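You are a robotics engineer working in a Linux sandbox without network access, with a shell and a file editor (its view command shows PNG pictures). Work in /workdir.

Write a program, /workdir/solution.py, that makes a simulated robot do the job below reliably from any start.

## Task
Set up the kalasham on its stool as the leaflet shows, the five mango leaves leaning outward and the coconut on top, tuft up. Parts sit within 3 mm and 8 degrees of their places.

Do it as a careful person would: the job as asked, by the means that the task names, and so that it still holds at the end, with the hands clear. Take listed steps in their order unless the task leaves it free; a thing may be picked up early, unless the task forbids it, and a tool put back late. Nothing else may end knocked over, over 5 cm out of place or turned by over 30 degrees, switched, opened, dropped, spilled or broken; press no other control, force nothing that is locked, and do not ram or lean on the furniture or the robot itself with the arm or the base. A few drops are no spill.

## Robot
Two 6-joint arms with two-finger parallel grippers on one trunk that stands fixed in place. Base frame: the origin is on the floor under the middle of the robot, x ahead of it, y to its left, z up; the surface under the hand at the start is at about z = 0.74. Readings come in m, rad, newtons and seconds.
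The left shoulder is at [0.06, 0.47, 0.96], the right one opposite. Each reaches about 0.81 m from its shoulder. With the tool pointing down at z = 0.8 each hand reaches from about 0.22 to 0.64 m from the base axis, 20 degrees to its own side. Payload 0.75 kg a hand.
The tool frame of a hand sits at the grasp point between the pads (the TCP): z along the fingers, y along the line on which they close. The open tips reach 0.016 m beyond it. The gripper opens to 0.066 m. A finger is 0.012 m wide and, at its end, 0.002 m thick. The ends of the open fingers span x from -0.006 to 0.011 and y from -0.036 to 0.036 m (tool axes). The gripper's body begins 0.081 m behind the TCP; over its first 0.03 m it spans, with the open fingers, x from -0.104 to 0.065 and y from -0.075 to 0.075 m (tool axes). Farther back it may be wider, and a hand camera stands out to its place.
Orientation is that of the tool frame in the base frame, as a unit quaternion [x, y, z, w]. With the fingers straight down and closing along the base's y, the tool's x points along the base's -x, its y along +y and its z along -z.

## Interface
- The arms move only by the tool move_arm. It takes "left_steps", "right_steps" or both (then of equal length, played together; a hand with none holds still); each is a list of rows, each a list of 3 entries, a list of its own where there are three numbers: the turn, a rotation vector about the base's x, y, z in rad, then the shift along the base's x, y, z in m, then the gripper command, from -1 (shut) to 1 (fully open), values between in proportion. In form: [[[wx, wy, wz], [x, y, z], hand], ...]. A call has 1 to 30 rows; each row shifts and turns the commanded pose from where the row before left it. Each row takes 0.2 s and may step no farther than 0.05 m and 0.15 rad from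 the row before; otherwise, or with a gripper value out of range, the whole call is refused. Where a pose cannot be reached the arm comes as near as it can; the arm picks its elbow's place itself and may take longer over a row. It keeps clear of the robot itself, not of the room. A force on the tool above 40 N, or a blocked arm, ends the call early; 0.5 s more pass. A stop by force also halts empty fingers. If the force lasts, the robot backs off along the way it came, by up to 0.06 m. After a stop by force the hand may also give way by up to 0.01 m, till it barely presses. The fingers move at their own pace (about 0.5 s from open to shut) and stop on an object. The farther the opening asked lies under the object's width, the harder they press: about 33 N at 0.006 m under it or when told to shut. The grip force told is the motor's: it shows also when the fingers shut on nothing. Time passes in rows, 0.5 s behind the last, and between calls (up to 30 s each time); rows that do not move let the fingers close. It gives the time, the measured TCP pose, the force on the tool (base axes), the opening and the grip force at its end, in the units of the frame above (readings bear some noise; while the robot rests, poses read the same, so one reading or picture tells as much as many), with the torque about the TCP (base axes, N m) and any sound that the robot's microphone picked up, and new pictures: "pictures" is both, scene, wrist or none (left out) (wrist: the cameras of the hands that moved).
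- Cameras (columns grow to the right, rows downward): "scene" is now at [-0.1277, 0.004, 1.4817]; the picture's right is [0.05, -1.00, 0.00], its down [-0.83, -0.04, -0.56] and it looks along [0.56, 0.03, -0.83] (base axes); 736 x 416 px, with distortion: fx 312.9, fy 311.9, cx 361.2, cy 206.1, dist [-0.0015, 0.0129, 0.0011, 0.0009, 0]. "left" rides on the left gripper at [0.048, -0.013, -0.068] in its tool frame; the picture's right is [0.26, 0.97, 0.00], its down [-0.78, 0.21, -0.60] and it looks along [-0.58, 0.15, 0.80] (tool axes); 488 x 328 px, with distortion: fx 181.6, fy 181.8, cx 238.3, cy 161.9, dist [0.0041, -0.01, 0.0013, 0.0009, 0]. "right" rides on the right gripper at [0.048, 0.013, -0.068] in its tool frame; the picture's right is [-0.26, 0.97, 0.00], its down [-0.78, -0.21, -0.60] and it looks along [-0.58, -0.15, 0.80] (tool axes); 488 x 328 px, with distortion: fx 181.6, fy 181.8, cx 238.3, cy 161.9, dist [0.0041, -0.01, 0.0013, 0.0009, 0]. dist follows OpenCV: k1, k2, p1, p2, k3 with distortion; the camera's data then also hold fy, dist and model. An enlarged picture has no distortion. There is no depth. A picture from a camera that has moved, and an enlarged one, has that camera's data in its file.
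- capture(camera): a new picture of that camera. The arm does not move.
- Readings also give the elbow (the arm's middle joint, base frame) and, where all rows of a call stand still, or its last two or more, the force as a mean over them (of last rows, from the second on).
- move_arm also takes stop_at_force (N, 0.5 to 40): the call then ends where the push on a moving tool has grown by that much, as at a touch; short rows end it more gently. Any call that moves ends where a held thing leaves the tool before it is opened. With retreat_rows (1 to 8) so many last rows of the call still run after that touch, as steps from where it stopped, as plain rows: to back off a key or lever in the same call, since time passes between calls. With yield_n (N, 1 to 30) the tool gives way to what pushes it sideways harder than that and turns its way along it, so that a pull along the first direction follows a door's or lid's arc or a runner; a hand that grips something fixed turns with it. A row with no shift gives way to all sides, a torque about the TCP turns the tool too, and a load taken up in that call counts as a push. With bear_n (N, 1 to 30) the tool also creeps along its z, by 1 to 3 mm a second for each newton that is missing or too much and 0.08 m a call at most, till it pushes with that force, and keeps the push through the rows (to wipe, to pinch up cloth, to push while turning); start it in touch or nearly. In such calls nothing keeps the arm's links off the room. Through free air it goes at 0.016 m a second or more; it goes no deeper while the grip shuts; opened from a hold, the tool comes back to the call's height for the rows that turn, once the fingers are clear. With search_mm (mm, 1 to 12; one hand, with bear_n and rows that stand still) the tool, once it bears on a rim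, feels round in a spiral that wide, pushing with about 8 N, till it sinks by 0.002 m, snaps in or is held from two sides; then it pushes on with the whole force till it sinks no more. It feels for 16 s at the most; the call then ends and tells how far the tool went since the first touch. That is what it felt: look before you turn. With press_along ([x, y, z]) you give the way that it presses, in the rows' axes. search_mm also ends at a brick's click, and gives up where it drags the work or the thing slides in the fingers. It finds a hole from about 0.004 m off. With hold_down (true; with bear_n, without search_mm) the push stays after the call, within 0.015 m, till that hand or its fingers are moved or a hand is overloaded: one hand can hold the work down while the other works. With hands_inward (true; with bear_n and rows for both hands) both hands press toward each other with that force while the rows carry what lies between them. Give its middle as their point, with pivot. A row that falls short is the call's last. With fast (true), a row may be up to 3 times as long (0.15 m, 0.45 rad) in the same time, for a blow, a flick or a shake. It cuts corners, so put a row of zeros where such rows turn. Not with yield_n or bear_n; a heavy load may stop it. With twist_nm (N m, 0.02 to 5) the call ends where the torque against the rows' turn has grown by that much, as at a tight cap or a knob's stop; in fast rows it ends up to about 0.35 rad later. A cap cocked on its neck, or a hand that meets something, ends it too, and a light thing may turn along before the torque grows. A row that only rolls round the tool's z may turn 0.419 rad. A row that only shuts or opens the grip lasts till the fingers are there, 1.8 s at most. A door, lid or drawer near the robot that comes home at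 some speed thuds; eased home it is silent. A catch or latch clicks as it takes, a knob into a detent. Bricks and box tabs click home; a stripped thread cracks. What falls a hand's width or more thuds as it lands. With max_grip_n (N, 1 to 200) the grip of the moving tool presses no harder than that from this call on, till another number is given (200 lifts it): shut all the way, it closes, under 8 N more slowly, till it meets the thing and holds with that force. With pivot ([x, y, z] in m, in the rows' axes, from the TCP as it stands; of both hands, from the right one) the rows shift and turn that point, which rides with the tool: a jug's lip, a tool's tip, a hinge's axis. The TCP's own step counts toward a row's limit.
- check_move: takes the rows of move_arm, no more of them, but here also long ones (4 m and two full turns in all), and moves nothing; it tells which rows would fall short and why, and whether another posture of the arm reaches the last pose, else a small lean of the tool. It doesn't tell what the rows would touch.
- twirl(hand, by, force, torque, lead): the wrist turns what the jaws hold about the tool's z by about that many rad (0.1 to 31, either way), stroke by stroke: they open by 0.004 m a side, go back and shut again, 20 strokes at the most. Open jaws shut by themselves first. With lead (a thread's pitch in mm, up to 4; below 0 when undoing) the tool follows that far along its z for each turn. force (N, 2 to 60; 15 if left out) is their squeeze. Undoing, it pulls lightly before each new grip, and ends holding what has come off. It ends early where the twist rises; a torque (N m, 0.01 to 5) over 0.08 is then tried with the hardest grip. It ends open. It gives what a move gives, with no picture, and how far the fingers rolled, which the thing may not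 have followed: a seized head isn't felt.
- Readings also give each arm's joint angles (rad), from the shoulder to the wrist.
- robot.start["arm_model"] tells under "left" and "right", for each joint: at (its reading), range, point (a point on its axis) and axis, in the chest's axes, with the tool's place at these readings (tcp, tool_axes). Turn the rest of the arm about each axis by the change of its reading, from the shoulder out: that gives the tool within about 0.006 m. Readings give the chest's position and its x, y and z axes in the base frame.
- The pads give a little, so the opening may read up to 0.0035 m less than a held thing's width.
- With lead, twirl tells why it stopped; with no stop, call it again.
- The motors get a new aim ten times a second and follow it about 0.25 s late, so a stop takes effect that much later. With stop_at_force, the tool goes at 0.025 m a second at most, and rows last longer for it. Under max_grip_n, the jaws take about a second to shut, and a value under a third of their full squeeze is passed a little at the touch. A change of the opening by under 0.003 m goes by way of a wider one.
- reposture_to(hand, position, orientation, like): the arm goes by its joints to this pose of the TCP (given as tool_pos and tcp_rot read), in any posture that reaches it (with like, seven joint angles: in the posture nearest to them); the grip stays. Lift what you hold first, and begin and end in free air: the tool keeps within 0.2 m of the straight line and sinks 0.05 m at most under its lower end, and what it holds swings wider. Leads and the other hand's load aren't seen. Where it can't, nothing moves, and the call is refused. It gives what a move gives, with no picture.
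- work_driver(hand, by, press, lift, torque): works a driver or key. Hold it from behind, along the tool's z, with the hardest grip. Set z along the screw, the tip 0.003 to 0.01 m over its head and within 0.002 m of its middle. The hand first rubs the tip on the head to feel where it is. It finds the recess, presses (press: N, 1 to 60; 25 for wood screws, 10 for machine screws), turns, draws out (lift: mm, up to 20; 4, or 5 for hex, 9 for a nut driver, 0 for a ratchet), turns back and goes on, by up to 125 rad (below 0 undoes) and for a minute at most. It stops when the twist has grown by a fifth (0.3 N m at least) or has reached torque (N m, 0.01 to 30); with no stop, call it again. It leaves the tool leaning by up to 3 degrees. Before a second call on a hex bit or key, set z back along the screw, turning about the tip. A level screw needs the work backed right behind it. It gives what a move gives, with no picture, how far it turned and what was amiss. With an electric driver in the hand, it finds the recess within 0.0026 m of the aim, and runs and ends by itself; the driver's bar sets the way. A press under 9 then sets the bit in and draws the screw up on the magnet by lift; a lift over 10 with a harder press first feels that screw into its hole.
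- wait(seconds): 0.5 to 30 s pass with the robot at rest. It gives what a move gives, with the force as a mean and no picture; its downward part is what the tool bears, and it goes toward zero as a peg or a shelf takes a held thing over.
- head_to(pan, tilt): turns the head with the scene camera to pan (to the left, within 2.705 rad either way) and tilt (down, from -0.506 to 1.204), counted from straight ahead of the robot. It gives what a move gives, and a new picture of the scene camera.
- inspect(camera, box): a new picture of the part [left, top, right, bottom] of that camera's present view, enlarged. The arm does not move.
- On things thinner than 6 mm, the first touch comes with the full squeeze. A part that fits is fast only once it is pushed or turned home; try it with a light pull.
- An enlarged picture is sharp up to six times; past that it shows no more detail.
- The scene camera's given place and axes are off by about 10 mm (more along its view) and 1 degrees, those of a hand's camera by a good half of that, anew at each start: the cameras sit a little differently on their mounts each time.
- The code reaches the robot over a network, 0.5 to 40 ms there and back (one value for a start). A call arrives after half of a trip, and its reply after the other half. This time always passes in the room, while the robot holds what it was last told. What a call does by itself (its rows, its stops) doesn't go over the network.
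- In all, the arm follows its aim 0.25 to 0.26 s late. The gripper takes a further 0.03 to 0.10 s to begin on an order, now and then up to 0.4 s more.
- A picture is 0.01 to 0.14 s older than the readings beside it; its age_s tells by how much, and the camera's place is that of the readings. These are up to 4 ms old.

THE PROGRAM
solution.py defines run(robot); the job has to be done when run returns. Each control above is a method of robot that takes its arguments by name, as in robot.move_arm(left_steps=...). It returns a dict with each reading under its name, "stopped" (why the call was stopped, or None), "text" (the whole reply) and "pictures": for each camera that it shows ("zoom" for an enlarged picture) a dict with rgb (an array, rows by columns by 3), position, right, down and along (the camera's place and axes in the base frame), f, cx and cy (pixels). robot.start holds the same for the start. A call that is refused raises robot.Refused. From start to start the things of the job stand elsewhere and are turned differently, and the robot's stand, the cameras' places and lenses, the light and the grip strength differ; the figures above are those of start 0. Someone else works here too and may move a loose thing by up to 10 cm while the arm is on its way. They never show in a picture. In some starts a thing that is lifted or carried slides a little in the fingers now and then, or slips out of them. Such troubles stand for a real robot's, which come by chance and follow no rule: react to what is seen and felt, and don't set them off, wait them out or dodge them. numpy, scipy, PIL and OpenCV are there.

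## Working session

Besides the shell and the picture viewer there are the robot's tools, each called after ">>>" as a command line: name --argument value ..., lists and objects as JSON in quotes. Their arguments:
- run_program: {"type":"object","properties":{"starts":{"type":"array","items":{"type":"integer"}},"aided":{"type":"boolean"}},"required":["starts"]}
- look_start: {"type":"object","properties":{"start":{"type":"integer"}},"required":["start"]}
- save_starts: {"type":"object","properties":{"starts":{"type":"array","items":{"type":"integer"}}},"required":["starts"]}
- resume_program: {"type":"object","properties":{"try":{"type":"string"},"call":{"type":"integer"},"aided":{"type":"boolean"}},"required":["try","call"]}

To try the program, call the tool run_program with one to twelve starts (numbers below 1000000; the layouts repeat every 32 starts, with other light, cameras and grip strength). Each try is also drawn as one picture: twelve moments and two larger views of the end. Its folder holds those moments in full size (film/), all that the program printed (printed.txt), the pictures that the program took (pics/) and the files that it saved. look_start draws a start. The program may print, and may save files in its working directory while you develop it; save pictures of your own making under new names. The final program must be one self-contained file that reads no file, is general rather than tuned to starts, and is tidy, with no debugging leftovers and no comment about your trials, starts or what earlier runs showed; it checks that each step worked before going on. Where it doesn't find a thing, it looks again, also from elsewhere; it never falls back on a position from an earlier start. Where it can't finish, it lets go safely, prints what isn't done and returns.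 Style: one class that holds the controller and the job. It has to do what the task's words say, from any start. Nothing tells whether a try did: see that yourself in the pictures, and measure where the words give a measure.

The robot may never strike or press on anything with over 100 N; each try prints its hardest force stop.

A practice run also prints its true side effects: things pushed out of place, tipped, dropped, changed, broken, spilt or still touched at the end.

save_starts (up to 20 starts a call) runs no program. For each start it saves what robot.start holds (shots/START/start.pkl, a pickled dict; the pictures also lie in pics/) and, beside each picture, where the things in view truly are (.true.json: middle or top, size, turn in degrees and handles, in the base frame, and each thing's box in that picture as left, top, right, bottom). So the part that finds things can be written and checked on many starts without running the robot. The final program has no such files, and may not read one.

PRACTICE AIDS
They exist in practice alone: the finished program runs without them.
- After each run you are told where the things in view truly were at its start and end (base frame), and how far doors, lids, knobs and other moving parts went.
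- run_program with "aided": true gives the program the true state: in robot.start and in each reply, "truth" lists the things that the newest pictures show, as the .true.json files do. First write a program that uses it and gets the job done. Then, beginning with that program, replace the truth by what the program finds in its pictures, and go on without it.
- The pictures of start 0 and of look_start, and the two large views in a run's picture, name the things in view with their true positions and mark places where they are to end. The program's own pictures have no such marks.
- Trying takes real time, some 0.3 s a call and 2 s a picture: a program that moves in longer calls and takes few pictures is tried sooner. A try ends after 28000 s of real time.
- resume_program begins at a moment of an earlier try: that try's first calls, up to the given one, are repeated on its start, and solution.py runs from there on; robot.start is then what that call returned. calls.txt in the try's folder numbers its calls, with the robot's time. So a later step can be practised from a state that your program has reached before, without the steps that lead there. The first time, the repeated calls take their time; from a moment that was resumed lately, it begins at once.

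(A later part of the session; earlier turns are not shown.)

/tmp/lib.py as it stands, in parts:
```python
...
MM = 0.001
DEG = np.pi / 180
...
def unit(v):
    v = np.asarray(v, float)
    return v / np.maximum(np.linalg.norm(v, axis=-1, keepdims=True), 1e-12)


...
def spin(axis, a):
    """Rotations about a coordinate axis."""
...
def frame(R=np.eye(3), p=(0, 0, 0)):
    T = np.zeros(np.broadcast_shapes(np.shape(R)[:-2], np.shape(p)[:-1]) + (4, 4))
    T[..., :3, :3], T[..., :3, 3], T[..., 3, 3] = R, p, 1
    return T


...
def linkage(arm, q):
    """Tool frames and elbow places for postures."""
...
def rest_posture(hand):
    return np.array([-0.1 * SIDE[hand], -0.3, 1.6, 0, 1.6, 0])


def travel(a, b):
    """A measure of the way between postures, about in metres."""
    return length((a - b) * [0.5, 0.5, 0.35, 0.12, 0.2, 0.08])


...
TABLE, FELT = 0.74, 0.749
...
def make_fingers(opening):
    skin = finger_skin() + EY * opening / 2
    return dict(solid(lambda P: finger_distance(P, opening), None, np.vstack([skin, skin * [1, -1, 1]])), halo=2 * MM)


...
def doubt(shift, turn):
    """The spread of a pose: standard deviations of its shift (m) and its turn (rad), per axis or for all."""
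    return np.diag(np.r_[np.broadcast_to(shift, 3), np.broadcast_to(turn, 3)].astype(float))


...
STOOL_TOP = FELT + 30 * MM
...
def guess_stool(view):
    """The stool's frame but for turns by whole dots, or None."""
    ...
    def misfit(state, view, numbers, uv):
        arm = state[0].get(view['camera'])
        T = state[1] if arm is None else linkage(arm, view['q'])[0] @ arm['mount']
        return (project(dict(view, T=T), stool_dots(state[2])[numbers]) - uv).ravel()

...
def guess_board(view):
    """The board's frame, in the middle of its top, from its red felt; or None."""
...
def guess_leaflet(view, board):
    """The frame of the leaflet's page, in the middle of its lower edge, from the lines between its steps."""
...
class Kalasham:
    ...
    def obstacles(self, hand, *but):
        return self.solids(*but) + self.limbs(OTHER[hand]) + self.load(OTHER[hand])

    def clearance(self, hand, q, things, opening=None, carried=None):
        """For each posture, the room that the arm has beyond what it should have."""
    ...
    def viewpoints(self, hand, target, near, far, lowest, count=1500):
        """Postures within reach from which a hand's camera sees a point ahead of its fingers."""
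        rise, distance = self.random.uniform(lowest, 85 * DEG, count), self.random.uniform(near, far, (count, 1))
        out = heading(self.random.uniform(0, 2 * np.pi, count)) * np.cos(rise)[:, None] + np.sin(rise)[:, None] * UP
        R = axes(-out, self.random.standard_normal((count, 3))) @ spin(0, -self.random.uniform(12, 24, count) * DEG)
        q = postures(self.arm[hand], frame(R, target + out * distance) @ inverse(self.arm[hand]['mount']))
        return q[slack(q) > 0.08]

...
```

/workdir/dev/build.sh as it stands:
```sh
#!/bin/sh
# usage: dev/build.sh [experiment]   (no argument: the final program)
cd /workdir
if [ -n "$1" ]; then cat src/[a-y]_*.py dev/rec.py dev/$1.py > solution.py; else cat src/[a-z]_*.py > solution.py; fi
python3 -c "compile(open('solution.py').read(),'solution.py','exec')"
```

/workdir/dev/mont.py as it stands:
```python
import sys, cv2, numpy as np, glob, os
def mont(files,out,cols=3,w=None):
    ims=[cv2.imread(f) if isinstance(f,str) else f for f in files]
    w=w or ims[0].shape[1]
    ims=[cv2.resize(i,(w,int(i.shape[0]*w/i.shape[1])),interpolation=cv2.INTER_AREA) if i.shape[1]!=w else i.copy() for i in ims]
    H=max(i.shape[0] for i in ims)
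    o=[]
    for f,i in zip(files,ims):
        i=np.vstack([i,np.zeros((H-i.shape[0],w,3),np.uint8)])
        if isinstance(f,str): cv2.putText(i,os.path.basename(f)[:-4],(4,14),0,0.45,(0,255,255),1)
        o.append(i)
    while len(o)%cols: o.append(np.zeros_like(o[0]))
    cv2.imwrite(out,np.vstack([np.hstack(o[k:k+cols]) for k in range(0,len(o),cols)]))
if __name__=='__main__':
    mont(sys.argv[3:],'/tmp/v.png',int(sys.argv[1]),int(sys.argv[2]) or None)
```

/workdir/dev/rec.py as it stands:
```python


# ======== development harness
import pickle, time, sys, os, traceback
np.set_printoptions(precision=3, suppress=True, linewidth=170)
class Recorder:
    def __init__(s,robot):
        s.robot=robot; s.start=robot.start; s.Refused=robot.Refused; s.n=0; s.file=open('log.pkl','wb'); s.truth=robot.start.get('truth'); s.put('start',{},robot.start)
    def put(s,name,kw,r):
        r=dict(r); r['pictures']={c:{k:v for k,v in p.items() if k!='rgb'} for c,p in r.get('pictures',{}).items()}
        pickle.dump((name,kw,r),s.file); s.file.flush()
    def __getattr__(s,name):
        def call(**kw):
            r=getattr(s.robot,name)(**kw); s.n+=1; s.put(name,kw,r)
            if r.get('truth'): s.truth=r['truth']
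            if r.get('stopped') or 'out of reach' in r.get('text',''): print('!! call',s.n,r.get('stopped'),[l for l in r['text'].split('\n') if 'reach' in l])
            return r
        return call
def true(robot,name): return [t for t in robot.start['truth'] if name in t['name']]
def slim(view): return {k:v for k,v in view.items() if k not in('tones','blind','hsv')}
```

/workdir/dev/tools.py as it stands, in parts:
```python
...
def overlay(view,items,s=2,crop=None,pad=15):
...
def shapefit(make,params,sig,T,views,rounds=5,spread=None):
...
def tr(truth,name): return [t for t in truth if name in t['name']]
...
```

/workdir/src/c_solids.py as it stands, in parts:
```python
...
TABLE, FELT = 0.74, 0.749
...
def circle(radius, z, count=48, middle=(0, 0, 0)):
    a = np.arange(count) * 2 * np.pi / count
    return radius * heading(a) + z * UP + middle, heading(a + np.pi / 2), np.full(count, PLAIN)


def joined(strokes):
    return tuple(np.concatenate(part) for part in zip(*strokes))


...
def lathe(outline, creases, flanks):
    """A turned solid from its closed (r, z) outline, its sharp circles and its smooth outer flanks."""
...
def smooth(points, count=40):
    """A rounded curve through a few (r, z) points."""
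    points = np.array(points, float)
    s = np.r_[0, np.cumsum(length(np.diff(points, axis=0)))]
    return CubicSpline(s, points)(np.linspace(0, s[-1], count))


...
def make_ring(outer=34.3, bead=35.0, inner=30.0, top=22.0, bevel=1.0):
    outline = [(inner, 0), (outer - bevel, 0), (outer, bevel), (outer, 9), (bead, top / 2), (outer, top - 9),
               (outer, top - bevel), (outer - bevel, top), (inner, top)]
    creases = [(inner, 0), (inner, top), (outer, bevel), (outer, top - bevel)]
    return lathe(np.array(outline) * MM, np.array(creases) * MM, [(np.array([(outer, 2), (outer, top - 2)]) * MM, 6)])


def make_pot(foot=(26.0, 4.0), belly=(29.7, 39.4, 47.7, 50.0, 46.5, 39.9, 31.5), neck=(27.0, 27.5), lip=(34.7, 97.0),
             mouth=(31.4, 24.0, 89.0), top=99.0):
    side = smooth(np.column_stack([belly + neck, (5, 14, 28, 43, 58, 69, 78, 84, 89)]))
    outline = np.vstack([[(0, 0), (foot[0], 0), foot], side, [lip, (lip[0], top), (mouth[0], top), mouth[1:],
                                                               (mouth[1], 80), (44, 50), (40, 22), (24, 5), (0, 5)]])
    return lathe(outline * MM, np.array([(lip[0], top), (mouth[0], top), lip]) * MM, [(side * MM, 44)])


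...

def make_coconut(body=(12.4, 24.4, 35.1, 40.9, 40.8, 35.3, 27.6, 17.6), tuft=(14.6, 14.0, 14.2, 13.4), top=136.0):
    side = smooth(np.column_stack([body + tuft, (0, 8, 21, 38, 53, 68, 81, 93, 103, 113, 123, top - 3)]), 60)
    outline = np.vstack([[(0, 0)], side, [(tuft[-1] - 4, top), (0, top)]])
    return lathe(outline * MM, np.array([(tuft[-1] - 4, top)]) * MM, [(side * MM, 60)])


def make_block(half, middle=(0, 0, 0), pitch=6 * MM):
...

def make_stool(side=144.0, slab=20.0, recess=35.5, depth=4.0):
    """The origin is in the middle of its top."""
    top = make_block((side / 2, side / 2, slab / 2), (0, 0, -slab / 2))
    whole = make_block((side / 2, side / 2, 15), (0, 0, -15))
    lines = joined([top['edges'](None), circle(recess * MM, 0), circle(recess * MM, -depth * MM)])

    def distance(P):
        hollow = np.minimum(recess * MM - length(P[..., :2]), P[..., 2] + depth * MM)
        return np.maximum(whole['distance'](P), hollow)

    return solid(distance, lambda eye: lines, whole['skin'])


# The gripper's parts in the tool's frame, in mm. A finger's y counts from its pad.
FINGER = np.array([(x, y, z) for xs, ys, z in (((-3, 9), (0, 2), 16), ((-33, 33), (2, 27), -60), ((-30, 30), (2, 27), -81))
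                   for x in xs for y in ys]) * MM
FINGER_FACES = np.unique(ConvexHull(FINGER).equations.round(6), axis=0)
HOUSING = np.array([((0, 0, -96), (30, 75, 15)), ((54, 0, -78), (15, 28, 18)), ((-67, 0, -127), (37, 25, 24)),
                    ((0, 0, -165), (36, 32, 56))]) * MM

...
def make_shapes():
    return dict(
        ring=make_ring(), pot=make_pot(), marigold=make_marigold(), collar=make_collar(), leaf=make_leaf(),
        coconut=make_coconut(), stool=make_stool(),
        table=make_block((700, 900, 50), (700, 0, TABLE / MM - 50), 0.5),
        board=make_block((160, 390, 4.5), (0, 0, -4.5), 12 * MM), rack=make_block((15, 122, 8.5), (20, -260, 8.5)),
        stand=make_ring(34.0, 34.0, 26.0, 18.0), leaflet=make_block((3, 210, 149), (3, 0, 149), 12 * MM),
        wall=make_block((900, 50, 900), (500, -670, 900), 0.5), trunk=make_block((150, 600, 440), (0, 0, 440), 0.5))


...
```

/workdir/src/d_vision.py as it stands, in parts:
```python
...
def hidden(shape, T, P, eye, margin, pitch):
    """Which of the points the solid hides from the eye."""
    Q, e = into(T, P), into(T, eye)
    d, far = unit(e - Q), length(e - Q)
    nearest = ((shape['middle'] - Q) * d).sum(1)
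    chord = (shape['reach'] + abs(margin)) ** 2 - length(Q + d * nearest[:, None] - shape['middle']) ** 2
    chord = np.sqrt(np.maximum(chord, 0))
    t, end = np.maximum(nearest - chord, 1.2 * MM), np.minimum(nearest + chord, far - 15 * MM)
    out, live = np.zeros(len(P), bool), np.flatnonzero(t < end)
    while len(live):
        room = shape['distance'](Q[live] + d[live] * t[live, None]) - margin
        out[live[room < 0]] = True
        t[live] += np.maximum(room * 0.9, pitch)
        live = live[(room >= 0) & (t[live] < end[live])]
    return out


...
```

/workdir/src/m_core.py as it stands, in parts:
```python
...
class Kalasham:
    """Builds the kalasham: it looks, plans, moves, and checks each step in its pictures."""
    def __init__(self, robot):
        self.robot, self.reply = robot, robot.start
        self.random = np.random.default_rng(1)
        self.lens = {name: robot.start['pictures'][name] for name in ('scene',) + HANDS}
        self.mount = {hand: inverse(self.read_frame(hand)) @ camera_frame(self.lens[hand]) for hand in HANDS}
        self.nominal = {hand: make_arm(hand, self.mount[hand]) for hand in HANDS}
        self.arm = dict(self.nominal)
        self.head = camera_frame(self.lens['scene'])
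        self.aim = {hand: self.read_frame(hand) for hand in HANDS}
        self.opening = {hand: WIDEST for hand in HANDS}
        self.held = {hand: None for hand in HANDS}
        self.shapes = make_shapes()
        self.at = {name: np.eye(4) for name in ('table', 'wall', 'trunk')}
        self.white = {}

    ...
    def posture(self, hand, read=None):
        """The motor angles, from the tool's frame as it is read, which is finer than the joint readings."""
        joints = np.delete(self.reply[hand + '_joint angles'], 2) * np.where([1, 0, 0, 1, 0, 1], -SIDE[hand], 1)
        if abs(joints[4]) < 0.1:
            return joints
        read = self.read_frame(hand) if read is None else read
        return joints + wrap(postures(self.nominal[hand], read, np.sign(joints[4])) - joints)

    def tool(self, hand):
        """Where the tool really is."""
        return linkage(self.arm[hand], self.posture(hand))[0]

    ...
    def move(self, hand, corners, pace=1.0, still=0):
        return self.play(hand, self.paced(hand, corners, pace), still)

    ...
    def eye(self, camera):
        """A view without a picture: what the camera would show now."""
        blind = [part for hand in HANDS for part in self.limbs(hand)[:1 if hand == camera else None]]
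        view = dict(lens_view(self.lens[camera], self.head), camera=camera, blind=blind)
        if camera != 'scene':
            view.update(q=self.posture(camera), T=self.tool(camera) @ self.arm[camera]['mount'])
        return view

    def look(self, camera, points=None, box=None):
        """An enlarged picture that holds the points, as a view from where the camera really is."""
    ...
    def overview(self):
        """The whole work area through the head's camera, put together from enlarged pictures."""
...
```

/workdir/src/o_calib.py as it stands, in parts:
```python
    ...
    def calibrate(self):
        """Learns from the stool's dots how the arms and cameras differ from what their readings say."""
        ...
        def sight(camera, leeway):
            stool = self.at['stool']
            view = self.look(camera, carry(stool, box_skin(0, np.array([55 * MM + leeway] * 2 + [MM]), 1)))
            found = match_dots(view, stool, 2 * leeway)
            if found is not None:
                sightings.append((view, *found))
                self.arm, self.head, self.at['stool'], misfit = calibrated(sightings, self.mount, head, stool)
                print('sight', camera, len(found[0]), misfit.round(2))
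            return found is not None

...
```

View /tmp/v.png

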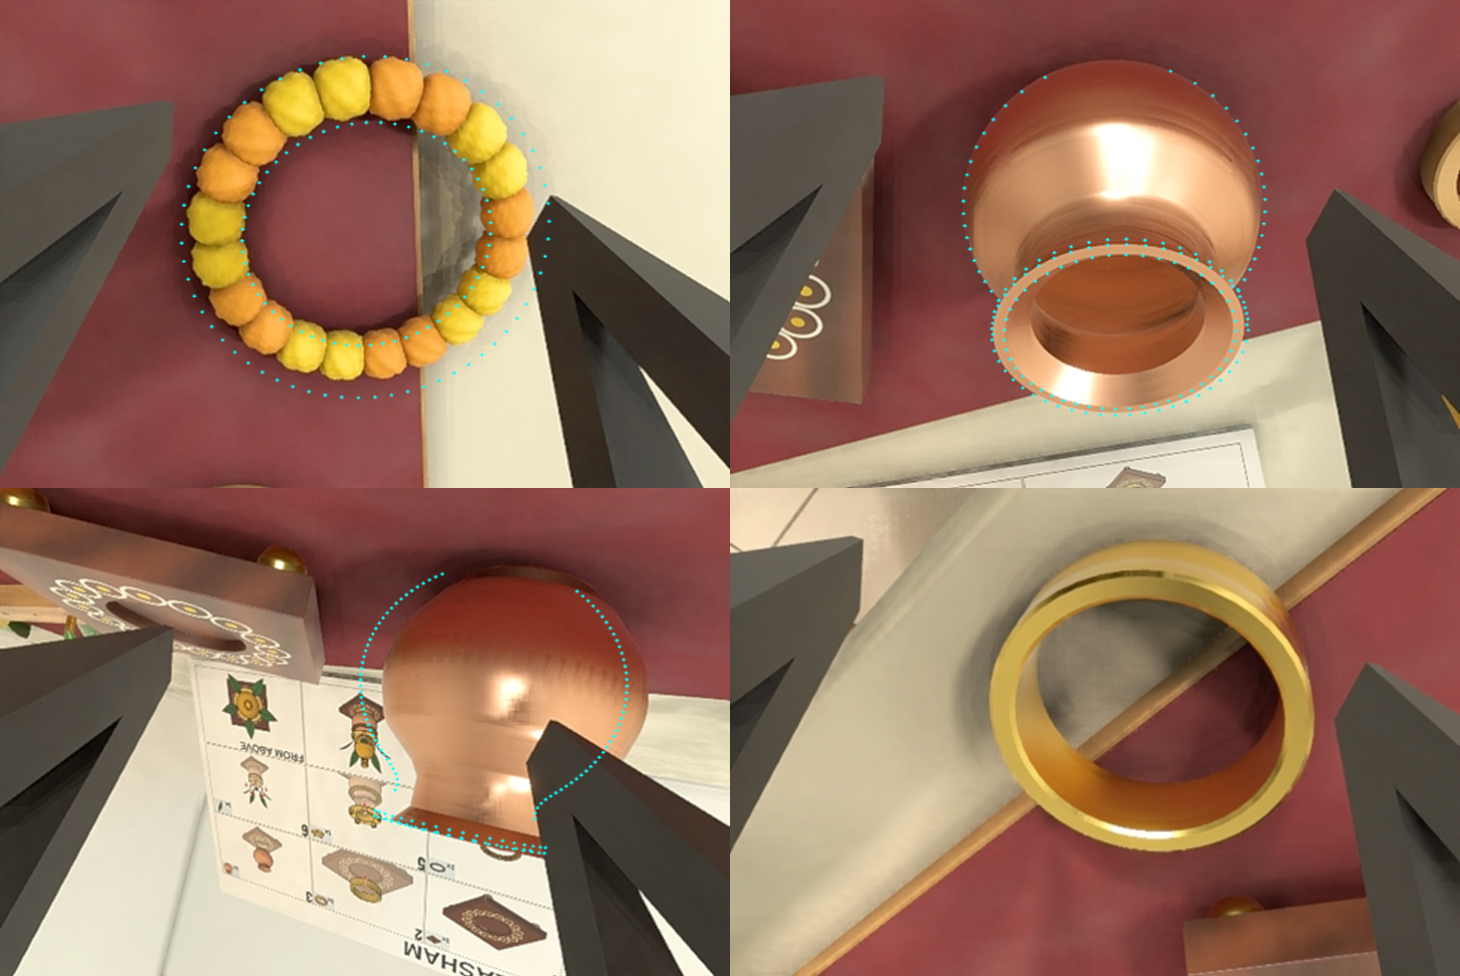

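```bash
cd /workdir; python3 - <<'E'
s=open('src/c_solids.py').read()
s=s.replace('''FINGER = np.array([(x, y, z) for xs, ys, z in (((-3, 9), (0, 2), 16), ((-33, 33), (2, 27), -60), ((-30, 30), (2, 27), -81))
                   for x in xs for y in ys]) * MM''','''FINGER = np.array([(x, y, z) for xs, ys, z in (((-3, 9), (0, 2), 16), ((-29, 35), (2, 25), -52), ((-30, 33), (2, 27), -81))
                   for x in xs for y in ys]) * MM''')
s=s.replace('''HOUSING = np.array([((0, 0, -96), (30, 75, 15)), ((54, 0, -78), (15, 28, 18)), ((-67, 0, -127), (37, 25, 24)),
                    ((0, 0, -165), (36, 32, 56))]) * MM''','''HOUSING = np.array([((0, 0, -94), (24, 76, 13)), ((48, 0, -78), (17, 23, 13)), ((-65, 0, -124), (39, 24, 24)),
                    ((0, 0, -163), (34, 32, 58))]) * MM''')
s=s.replace('''        table=make_block((700, 900, 50), (700, 0, TABLE / MM - 50), 0.5),
''','''        table=make_block((500, 620, 50), (275, 0, -59), 0.5), wall=make_block((1000, 50, 900), (0, -652, 0), 0.5),
''')
s=s.replace('''        wall=make_block((900, 50, 900), (500, -670, 900), 0.5), trunk=''','''        trunk=''')
s=s.replace("stand=make_ring(34.0, 34.0, 26.0, 18.0), leaflet=make_block((3, 210, 149), (3, 0, 149), 12 * MM),","stand=make_ring(34.0, 34.0, 26.0, 18.0), leaflet=dict(make_block((3, 210, 149), (3, 0, 149), 12 * MM), page=True),")
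open('src/c_solids.py','w').write(s)
s=open('src/m_core.py').read()
s=s.replace("self.at = {name: np.eye(4) for name in ('table', 'wall', 'trunk')}","self.at = dict(trunk=np.eye(4))")
open('src/m_core.py','w').write(s)
s=open('src/d_vision.py').read()
s=s.replace("np.minimum(nearest + chord, far - 15 * MM)","np.minimum(nearest + chord, far - 5 * MM)")
open('src/d_vision.py','w').write(s)
s=open('src/o_calib.py').read()
s=s.replace("                print('sight', camera, len(found[0]), misfit.round(2))\n","")
open('src/o_calib.py','w').write(s)
E
cat > dev/s3.py <<'E'
def run(robot):
    k=Kalasham(Recorder(robot)); t0=time.process_time()
    for h in HANDS: k.move(h,[rest_posture(h)])
    v=k.overview(); v['white']=np.array([1.07,1,0.82])
    k.at['stool']=guess_stool(v); B=guess_board(v); k.at.update(board=B,table=B,wall=B,rack=B); k.at['leaflet']=guess_leaflet(v,B)
    print('cal',k.calibrate(),time.process_time()-t0,k.reply['clock'])
    N=dict(ring='pot ring',pot='kalasham pot',marigold='marigold',collar='collar',coconut='coconut')
    for n,name in N.items():
        t=true(robot,name)[0]; k.shapes['x'+n]=make_block(np.array(t['size'])*500); k.at['x'+n]=frame(p=t['centre'])
    for i,t in enumerate(true(robot,'leaf')[1:]): k.shapes['xl']=make_block((55,55,30)); k.at['xl%d'%i]=frame(p=t['centre'])
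    out=[]
    for n,h,r in (('xpot','left',.062),('xcoconut','left',.075),('xmarigold','left',.06),('xring','left',.042),('stool','right',.055),('xcollar','right',.06),('xl0','right',.065)):
        c=k.at[n][:3,3]
        for lo,hi in ((60,85),(35,50),(10,28),(10,28)):
            Q=k.viewpoints(h,c,0.15,0.21,lo*DEG,6000); E=(linkage(k.arm[h],Q)[0]@k.arm[h]['mount'])[:,:3,3]; Q=Q[unit(E-c)[:,2]<np.sin(hi*DEG)][:300]
            Q=Q[k.clearance(h,Q,k.obstacles(h))>0.008] if len(Q) else Q
            if not len(Q): print('no view',n,lo); continue
            d=travel(Q,k.posture(h)); q=Q[np.argsort(d)[min(len(Q)-1,len(Q)//2 if lo==10 else 3)]]
            if k.go(h,q,still=3): out.append((n,slim(k.look(h,c+r*np.vstack([np.eye(3),-np.eye(3)])*1.15)),k.tool(h)))
        if n=='xring': k.go(h,rest_posture(h))
    pickle.dump((out,k.at['stool'],robot.start['truth']),open('geo.pkl','wb'))
E
dev/build.sh s3
```

```text
(no output)
```

>>> run_program --starts '[34,39]' --aided true

```text
start 34: the program ran to its end; ended at 269 s after 114 calls; force stops 0; side effects: none; picture: runs/011_start34/film.png
truly, at the start (base frame, m): kalasham stool middle [0.552, -0.035, 0.764], turned 117.0 degrees; brass pot ring middle [0.449, 0.162, 0.76], turned -173.0 degrees; kalasham pot middle [0.368, 0.052, 0.798], turned -86.0 degrees; marigold ring middle [0.409, 0.325, 0.757], turned -31.0 degrees; brass leaf collar middle [0.429, -0.227, 0.765], turned 94.0 degrees; enamel mango leaf middle [0.328, -0.093, 0.741], turned -90.0 degrees; enamel mango leaf middle [0.612, -0.29, 0.751], turned 155.0 degrees; enamel mango leaf middle [0.6, -0.459, 0.741], turned -60.0 degrees; enamel mango leaf middle [0.583, -0.25, 0.751], turned -40.0 degrees; enamel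 mango leaf middle [0.507, -0.371, 0.747], turned 60.0 degrees; turmeric coconut middle [0.6, 0.153, 0.817], turned -49.0 degrees; red felt board middle [0.499, -0.002, 0.753], turned -89.0 degrees
truly, at the end (base frame, m): kalasham stool middle [0.552, -0.035, 0.764], turned 117.0 degrees; brass pot ring middle [0.449, 0.162, 0.76], turned -173.0 degrees; kalasham pot middle [0.368, 0.052, 0.798], turned -86.0 degrees; marigold ring middle [0.409, 0.325, 0.757], turned -31.0 degrees; brass leaf collar middle [0.429, -0.227, 0.765], turned 94.0 degrees; enamel mango leaf middle [0.328, -0.093, 0.741], turned -90.0 degrees; enamel mango leaf middle [0.612, -0.29, 0.751], turned 155.0 degrees; enamel mango leaf middle [0.6, -0.459, 0.741], turned -60.0 degrees; enamel mango leaf middle [0.583, -0.25, 0.751], turned -40.0 degrees; enamel mango leaf middle [0.507, -0.371, 0.747], turned 60.0 degrees; turmeric coconut middle [0.6, 0.153, 0.817], turned -49.0 degrees; red felt board middle [0.499, -0.002, 0.753], turned -89.0 degrees
cal True 16.390774699999998 114.2

start 39: the program ran to its end; ended at 309 s after 120 calls; force stops 0; side effects: none; picture: runs/011_start39/film.png
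truly, at the start (base frame, m): kalasham stool middle [0.471, 0.012, 0.764], turned 88.0 degrees; brass pot ring middle [0.389, 0.204, 0.76], turned -50.0 degrees; kalasham pot middle [0.522, 0.176, 0.798], turned -90.0 degrees; marigold ring middle [0.371, 0.363, 0.757], turned 142.0 degrees; brass leaf collar middle [0.369, -0.175, 0.765], turned -90.0 degrees; enamel mango leaf middle [0.41, -0.286, 0.751], turned -72.0 degrees; enamel mango leaf middle [0.335, -0.048, 0.751], turned -80.0 degrees; enamel mango leaf middle [0.453, -0.411, 0.754], turned 70.0 degrees; enamel mango leaf middle [0.541, -0.445, 0.742], turned -28.0 degrees; enamel mango leaf middle [0.548, -0.115, 0.751], turned 168.0 degrees; turmeric coconut middle [0.592, 0.385, 0.817], turned -22.0 degrees; red felt board middle [0.453, 0.001, 0.753], turned -90.0 degrees
truly, at the end (base frame, m): kalasham stool middle [0.471, 0.012, 0.764], turned 88.0 degrees; brass pot ring middle [0.389, 0.204, 0.76], turned -50.0 degrees; kalasham pot middle [0.522, 0.176, 0.798], turned -90.0 degrees; marigold ring middle [0.371, 0.363, 0.757], turned 142.0 degrees; brass leaf collar middle [0.369, -0.175, 0.765], turned -90.0 degrees; enamel mango leaf middle [0.41, -0.286, 0.751], turned -72.0 degrees; enamel mango leaf middle [0.335, -0.048, 0.751], turned -80.0 degrees; enamel mango leaf middle [0.453, -0.411, 0.754], turned 70.0 degrees; enamel mango leaf middle [0.541, -0.445, 0.742], turned -28.0 degrees; enamel mango leaf middle [0.548, -0.115, 0.751], turned 168.0 degrees; turmeric coconut middle [0.592, 0.385, 0.817], turned -22.0 degrees; red felt board middle [0.453, 0.001, 0.753], turned -90.0 degrees
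cal True 17.303791337 114.5
```

```bash
cd /workdir; cat > dev/g6.py <<'E'
from tools import *
def load(n):
    out,St,t=pickle.load(open('runs/011_start%d/geo.pkl'%n,'rb')); V={}
    for name,v,T in out:
        v['blind']=[(make_fingers(0.066),T)]; v['doubt']=doubt(0.4*MM,0.12*DEG); V.setdefault(name,[]).append(v)
    return V,St,t
def gam(i,g=0.7): return (255*(i/255)**g).astype(np.uint8)
def beads(radius=44.0,half=(8.0,8.0),tang=6.5):
    return None
if __name__=='__main__':
    V,St,t=load(39); st=tr(t,'stool')[0]; off=St[:3,3]-np.r_[st['centre'][:2],STOOL_TOP]; print(off)
    p=tr(t,'kalasham pot')[0]; P=frame(p=np.r_[p['centre'][:2],FELT]+off)
    sh,T,vs=shapefit(make_pot,dict(foot=(26.,4.),belly=(29.7,39.4,47.7,50.0,46.5,39.9,31.5),neck=(27.,27.5),lip=(34.7,97.),mouth=(31.4,24.,89.),top=99.),dict(foot=1,belly=1.5,neck=1.5,lip=1,mouth=1,top=0.3),P,V['xpot'],8,doubt([3*MM,3*MM,0.3*MM],0.1*DEG))
    ims=[overlay(v,[(sh,T)],1) for v in vs]
    m=tr(t,'marigold')[0]; M=frame(p=np.array(m['centre'])-[0,0,.011]+off)
    sh,T,vs=shapefit(make_marigold,dict(radius=44.,tube=7.5),dict(radius=2,tube=1),M,V['xmarigold'],5,doubt([3*MM,3*MM,1*MM],0.3*DEG))
    ims+=[overlay(v,[(sh,T)],1) for v in vs[:2]]
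    sh,T,vs=shapefit(make_stool,dict(side=144.,slab=20.,recess=35.5,depth=4.),dict(side=1,slab=2,recess=1,depth=2),frame(spin(2,st['yaw']*DEG),St[:3,3]),V['stool'],6,doubt(0.3*MM,[0.01*DEG,0.01*DEG,1*DEG]))
    ims+=[overlay(v,[(sh,T)],1) for v in vs[:3]]
    mont([gam(i) for i in ims],'/tmp/v.png',3,488)
E
python3 dev/g6.py
```

```text
[-0.005 -0.     0.   ]
foot [26.  4.] +- [1. 1.]
belly [31.34 40.07 47.84 50.04 45.79 37.33 28.25] +- [0.68 0.37 0.24 0.14 0.17 0.38 0.21]
neck [27.51 27.59] +- [0.18 0.38]
lip [34.29 99.02] +- [0.1  0.22]
mouth [31.12 24.   89.  ] +- [0.1 1.  1. ]
top [99.1] +- [0.22]
inliers 0.8164179104477612 pose [0.517 0.177 0.749] [ 0.073  0.09  -0.   ]
radius [43.66] +- [0.14]
tube [8.07] +- [0.04]
inliers 0.6344086021505376 pose [0.365 0.364 0.747] [-0.147 -0.043  0.   ]
side [144.22] +- [0.23]
slab [19.29] +- [0.33]
recess [35.6] +- [0.07]
depth [6.02] +- [0.11]
inliers 0.898635477582846 pose [0.466 0.012 0.779] [-0.001 -0.002 87.638]
```

View /tmp/v.png

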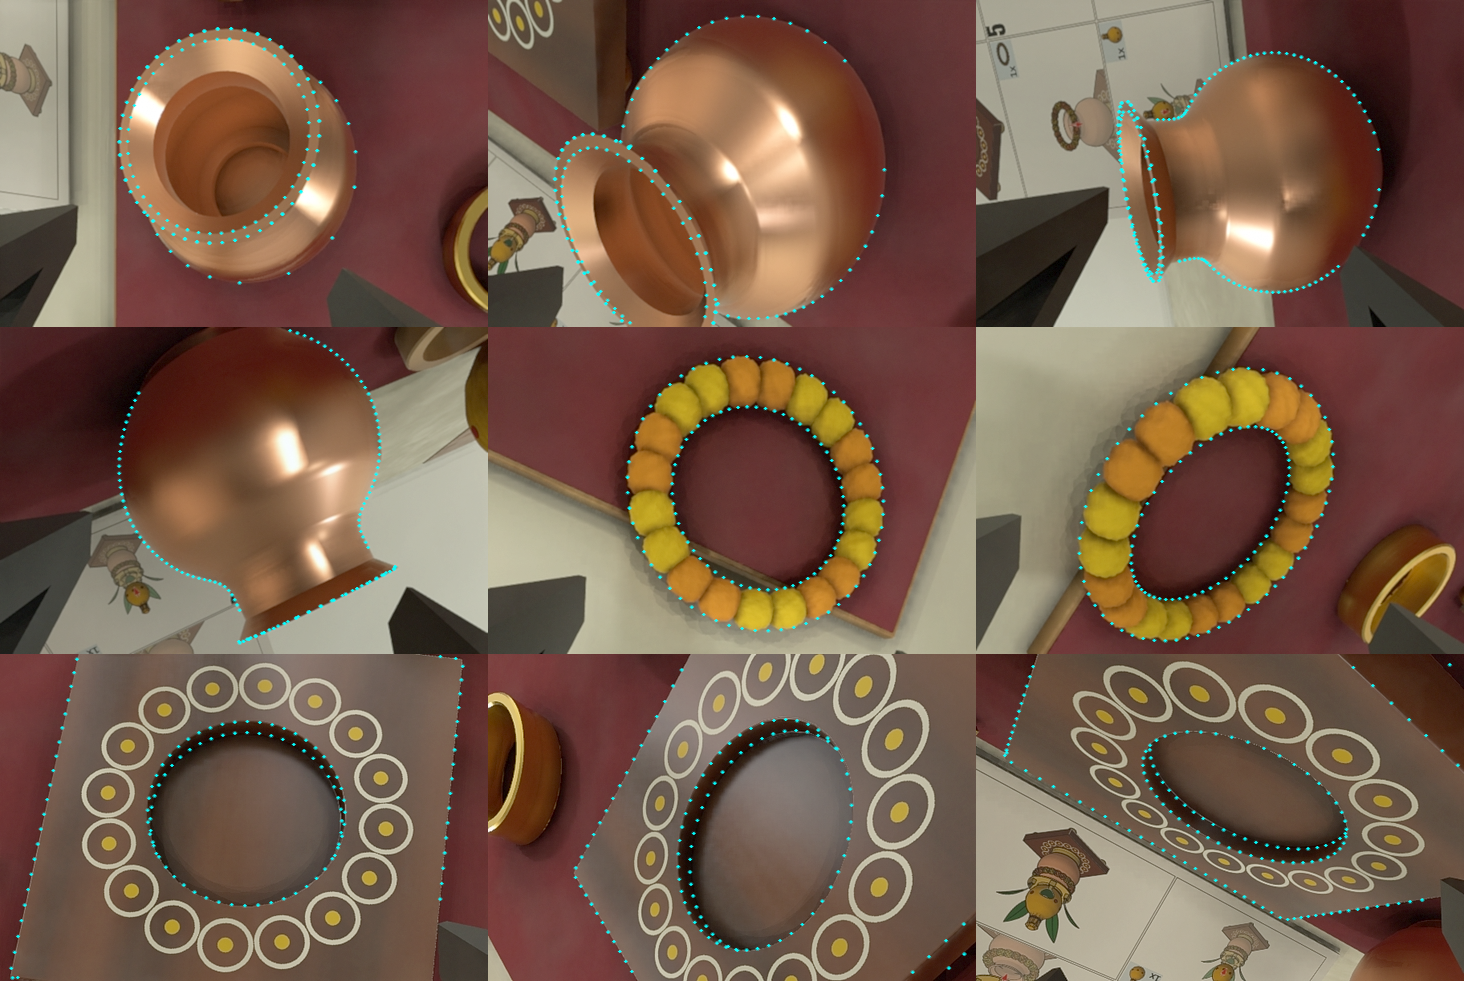

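```bash
cd /workdir; python3 - <<'E'
s=open('src/c_solids.py').read()
a=s.index('def make_pot'); b=s.index('def make_coconut')
s=s[:a]+'''def make_pot(foot=(26.0, 4.0), belly=(31.3, 40.1, 47.8, 50.0, 45.8, 37.3, 31.0), neck=(27.6, 27.5), lip=34.3,
             mouth=(31.1, 24.0, 91.0), top=99.0):
    side = smooth(np.column_stack([belly + neck, (5, 14, 28, 43, 58, 69, 75, 81, 89)]))
    outline = np.vstack([[(0, 0), (foot[0], 0), foot], side, [(lip, top), (mouth[0], top), mouth[1:], (mouth[1], 78),
                                                               (44, 50), (40, 22), (24, 5), (0, 5)]])
    return lathe(outline * MM, np.array([(lip, top), (mouth[0], top), mouth[1:]]) * MM, [(side * MM, 44)])


def make_marigold(radius=43.8, tube=8.0):
    """The origin is in its middle."""
    a = np.linspace(-np.pi, np.pi, 61)
    shape = lathe(np.column_stack([radius + tube * np.cos(a), tube * np.sin(a)]) * MM, [], [])

    def edges(eye):
        P, T, kind = circle(radius * MM, 0, 60)
        out = unit(np.cross(T, P - eye)) * tube * MM
        return joined([(P + out, T, kind), (P - out, T, kind)])

    return dict(shape, edges=edges)


'''+s[b:]
s=s.replace("slab=20.0, recess=35.5, depth=4.0","slab=19.5, recess=35.6, depth=6.0")
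open('src/c_solids.py','w').write(s)
E
cat > /tmp/t.py <<'E'
import sys; sys.path.insert(0,'/workdir/dev')
from g6 import *
ims=[]
for n in (39,34):
    print('---',n)
    V,St,t=load(n); st=tr(t,'stool')[0]; off=St[:3,3]-np.r_[st['centre'][:2],STOOL_TOP]
    at=lambda name:frame(spin(2,tr(t,name)[0]['yaw']*DEG),np.r_[tr(t,name)[0]['centre'][:2],FELT]+off)
    up=doubt([3*MM,3*MM,0.3*MM],[0.1*DEG,0.1*DEG,3*DEG])
    sh,T,vs=shapefit(make_pot,dict(belly=(31.3, 40.1, 47.8, 50.0, 45.8, 37.3, 31.0),neck=(27.6,27.5),lip=34.3,mouth=(31.1,24.,91.)),dict(belly=1,neck=1,lip=1,mouth=(1,1,2)),at('kalasham pot'),V['xpot'],8,up)
    sh,T,vs=shapefit(make_ring,dict(outer=34.3,bead=35.,inner=30.,top=22.,bevel=1.),dict(outer=1,bead=1,inner=1,top=0.5,bevel=0.5),at('pot ring'),V['xring'],6,up)
    if n==39: ims+=[overlay(v,[(sh,T)],1) for v in vs[1:]]
    sh,T,vs=shapefit(make_coconut,dict(body=(12.4, 24.4, 35.1, 40.9, 40.8, 35.3, 27.6, 17.6), tuft=(14.6, 14.0, 14.2, 13.4), top=136.0),dict(body=2,tuft=1.5,top=1.5),at('coconut'),V['xcoconut'],7,doubt([3*MM,3*MM,0.3*MM],0.3*DEG))
    if n==39: ims+=[overlay(v,[(sh,T)],1) for v in vs[1:]]
    sh,T,vs=shapefit(make_collar,dict(flange=52.5, under=16.0, deck=19.0, cup=(29.7, 26.4, 24.0), bore=(20.1, 14.0), spigot=22.6,at=44.45, half=(4.5, 7.2), top=33.0),dict(flange=.5,under=1,deck=1,cup=.7,bore=(.5,.01),spigot=.7,at=.5,half=.5,top=.5),at('collar')@frame(spin(2,18*DEG)),V['xcollar'],6,up)
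    if n==39: ims+=[overlay(v,[(sh,T)],1) for v in (vs[0],vs[1],vs[-1])]
mont([gam(i) for i in ims],'/tmp/v.png',3,488)
E
python3 /tmp/t.py | tr '\n' ';' | sed 's/inliers/\ninliers/g; s/---/\n---/g'
```

```text
--- 39;belly [32.36 39.91 47.64 49.89 45.63 36.89 30.08] +- [0.47 0.28 0.19 0.13 0.14 0.28 0.23];neck [27.63 27.43] +- [0.2  0.36];lip [34.15] +- [0.1];mouth [31.   24.44 91.78] +- [0.09 0.08 0.1 ];
inliers 0.8438003220611916 pose [0.517 0.177 0.749] [  0.019   0.078 -90.02 ];outer [34.9] +- [0.07];bead [35.] +- [1.];inner [29.9] +- [0.07];top [22.19] +- [0.11];bevel [1.25] +- [0.06];
inliers 0.7224334600760456 pose [0.383 0.205 0.749] [ -0.018  -0.007 -50.012];body [12.51 24.59 35.23 40.77 40.75 35.37 27.77 17.58] +- [1.92 0.61 0.3  0.17 0.13 0.19 0.31 0.24];tuft [14.67 14.06 14.17 13.26] +- [0.14 0.1  0.11 0.11];top [136.01] +- [0.34];
inliers 0.7592190889370932 pose [0.586 0.385 0.749] [ -0.208   0.098 -22.   ];flange [52.79] +- [0.11];under [16.08] +- [0.22];deck [19.02] +- [0.21];cup [29.87 26.64 23.88] +- [0.07 0.07 0.21];bore [20.23 14.  ] +- [0.12 0.01];spigot [22.6] +- [0.7];at [44.7] +- [0.09];half [4.47 7.23] +- [0.03 0.04];top [32.96] +- [0.21];
inliers 0.9022945965951147 pose [ 0.366 -0.175  0.75 ] [  0.195  -0.016 -71.694];
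--- 34;belly [32.24 39.59 47.66 49.82 45.85 36.92 30.  ] +- [0.36 0.26 0.2  0.14 0.16 0.25 0.21];neck [27.43 27.43] +- [0.18 0.31];lip [34.24] +- [0.1];mouth [31.07 24.51 91.64] +- [0.1  0.09 0.13];
inliers 0.8839694656488549 pose [0.368 0.053 0.749] [ -0.11   -0.069 -85.987];outer [34.91] +- [0.08];bead [35.] +- [1.];inner [29.95] +- [0.07];top [22.28] +- [0.09];bevel [1.21] +- [0.05];
inliers 0.8305084745762712 pose [0.449 0.165 0.749] [  -0.039   -0.069 -173.026];body [12.36 24.2  35.61 40.93 41.02 35.49 27.84 17.58] +- [1.99 1.01 0.41 0.22 0.14 0.19 0.31 0.26];tuft [14.65 14.01 14.14 13.35] +- [0.14 0.13 0.13 0.11];top [135.85] +- [0.34];
inliers 0.724609375 pose [0.599 0.155 0.749] [ -0.023   0.191 -49.   ];flange [52.92] +- [0.09];under [16.14] +- [0.21];deck [19.1] +- [0.2];cup [29.92 26.61 23.99] +- [0.07 0.06 0.2 ];bore [20.29 14.  ] +- [0.15 0.01];spigot [23.02] +- [0.55];at [44.64] +- [0.08];half [4.39 7.19] +- [0.03 0.04];top [32.91] +- [0.2];
inliers 0.8068441064638783 pose [ 0.432 -0.225  0.75 ] [  0.045  -0.233 111.998];
```

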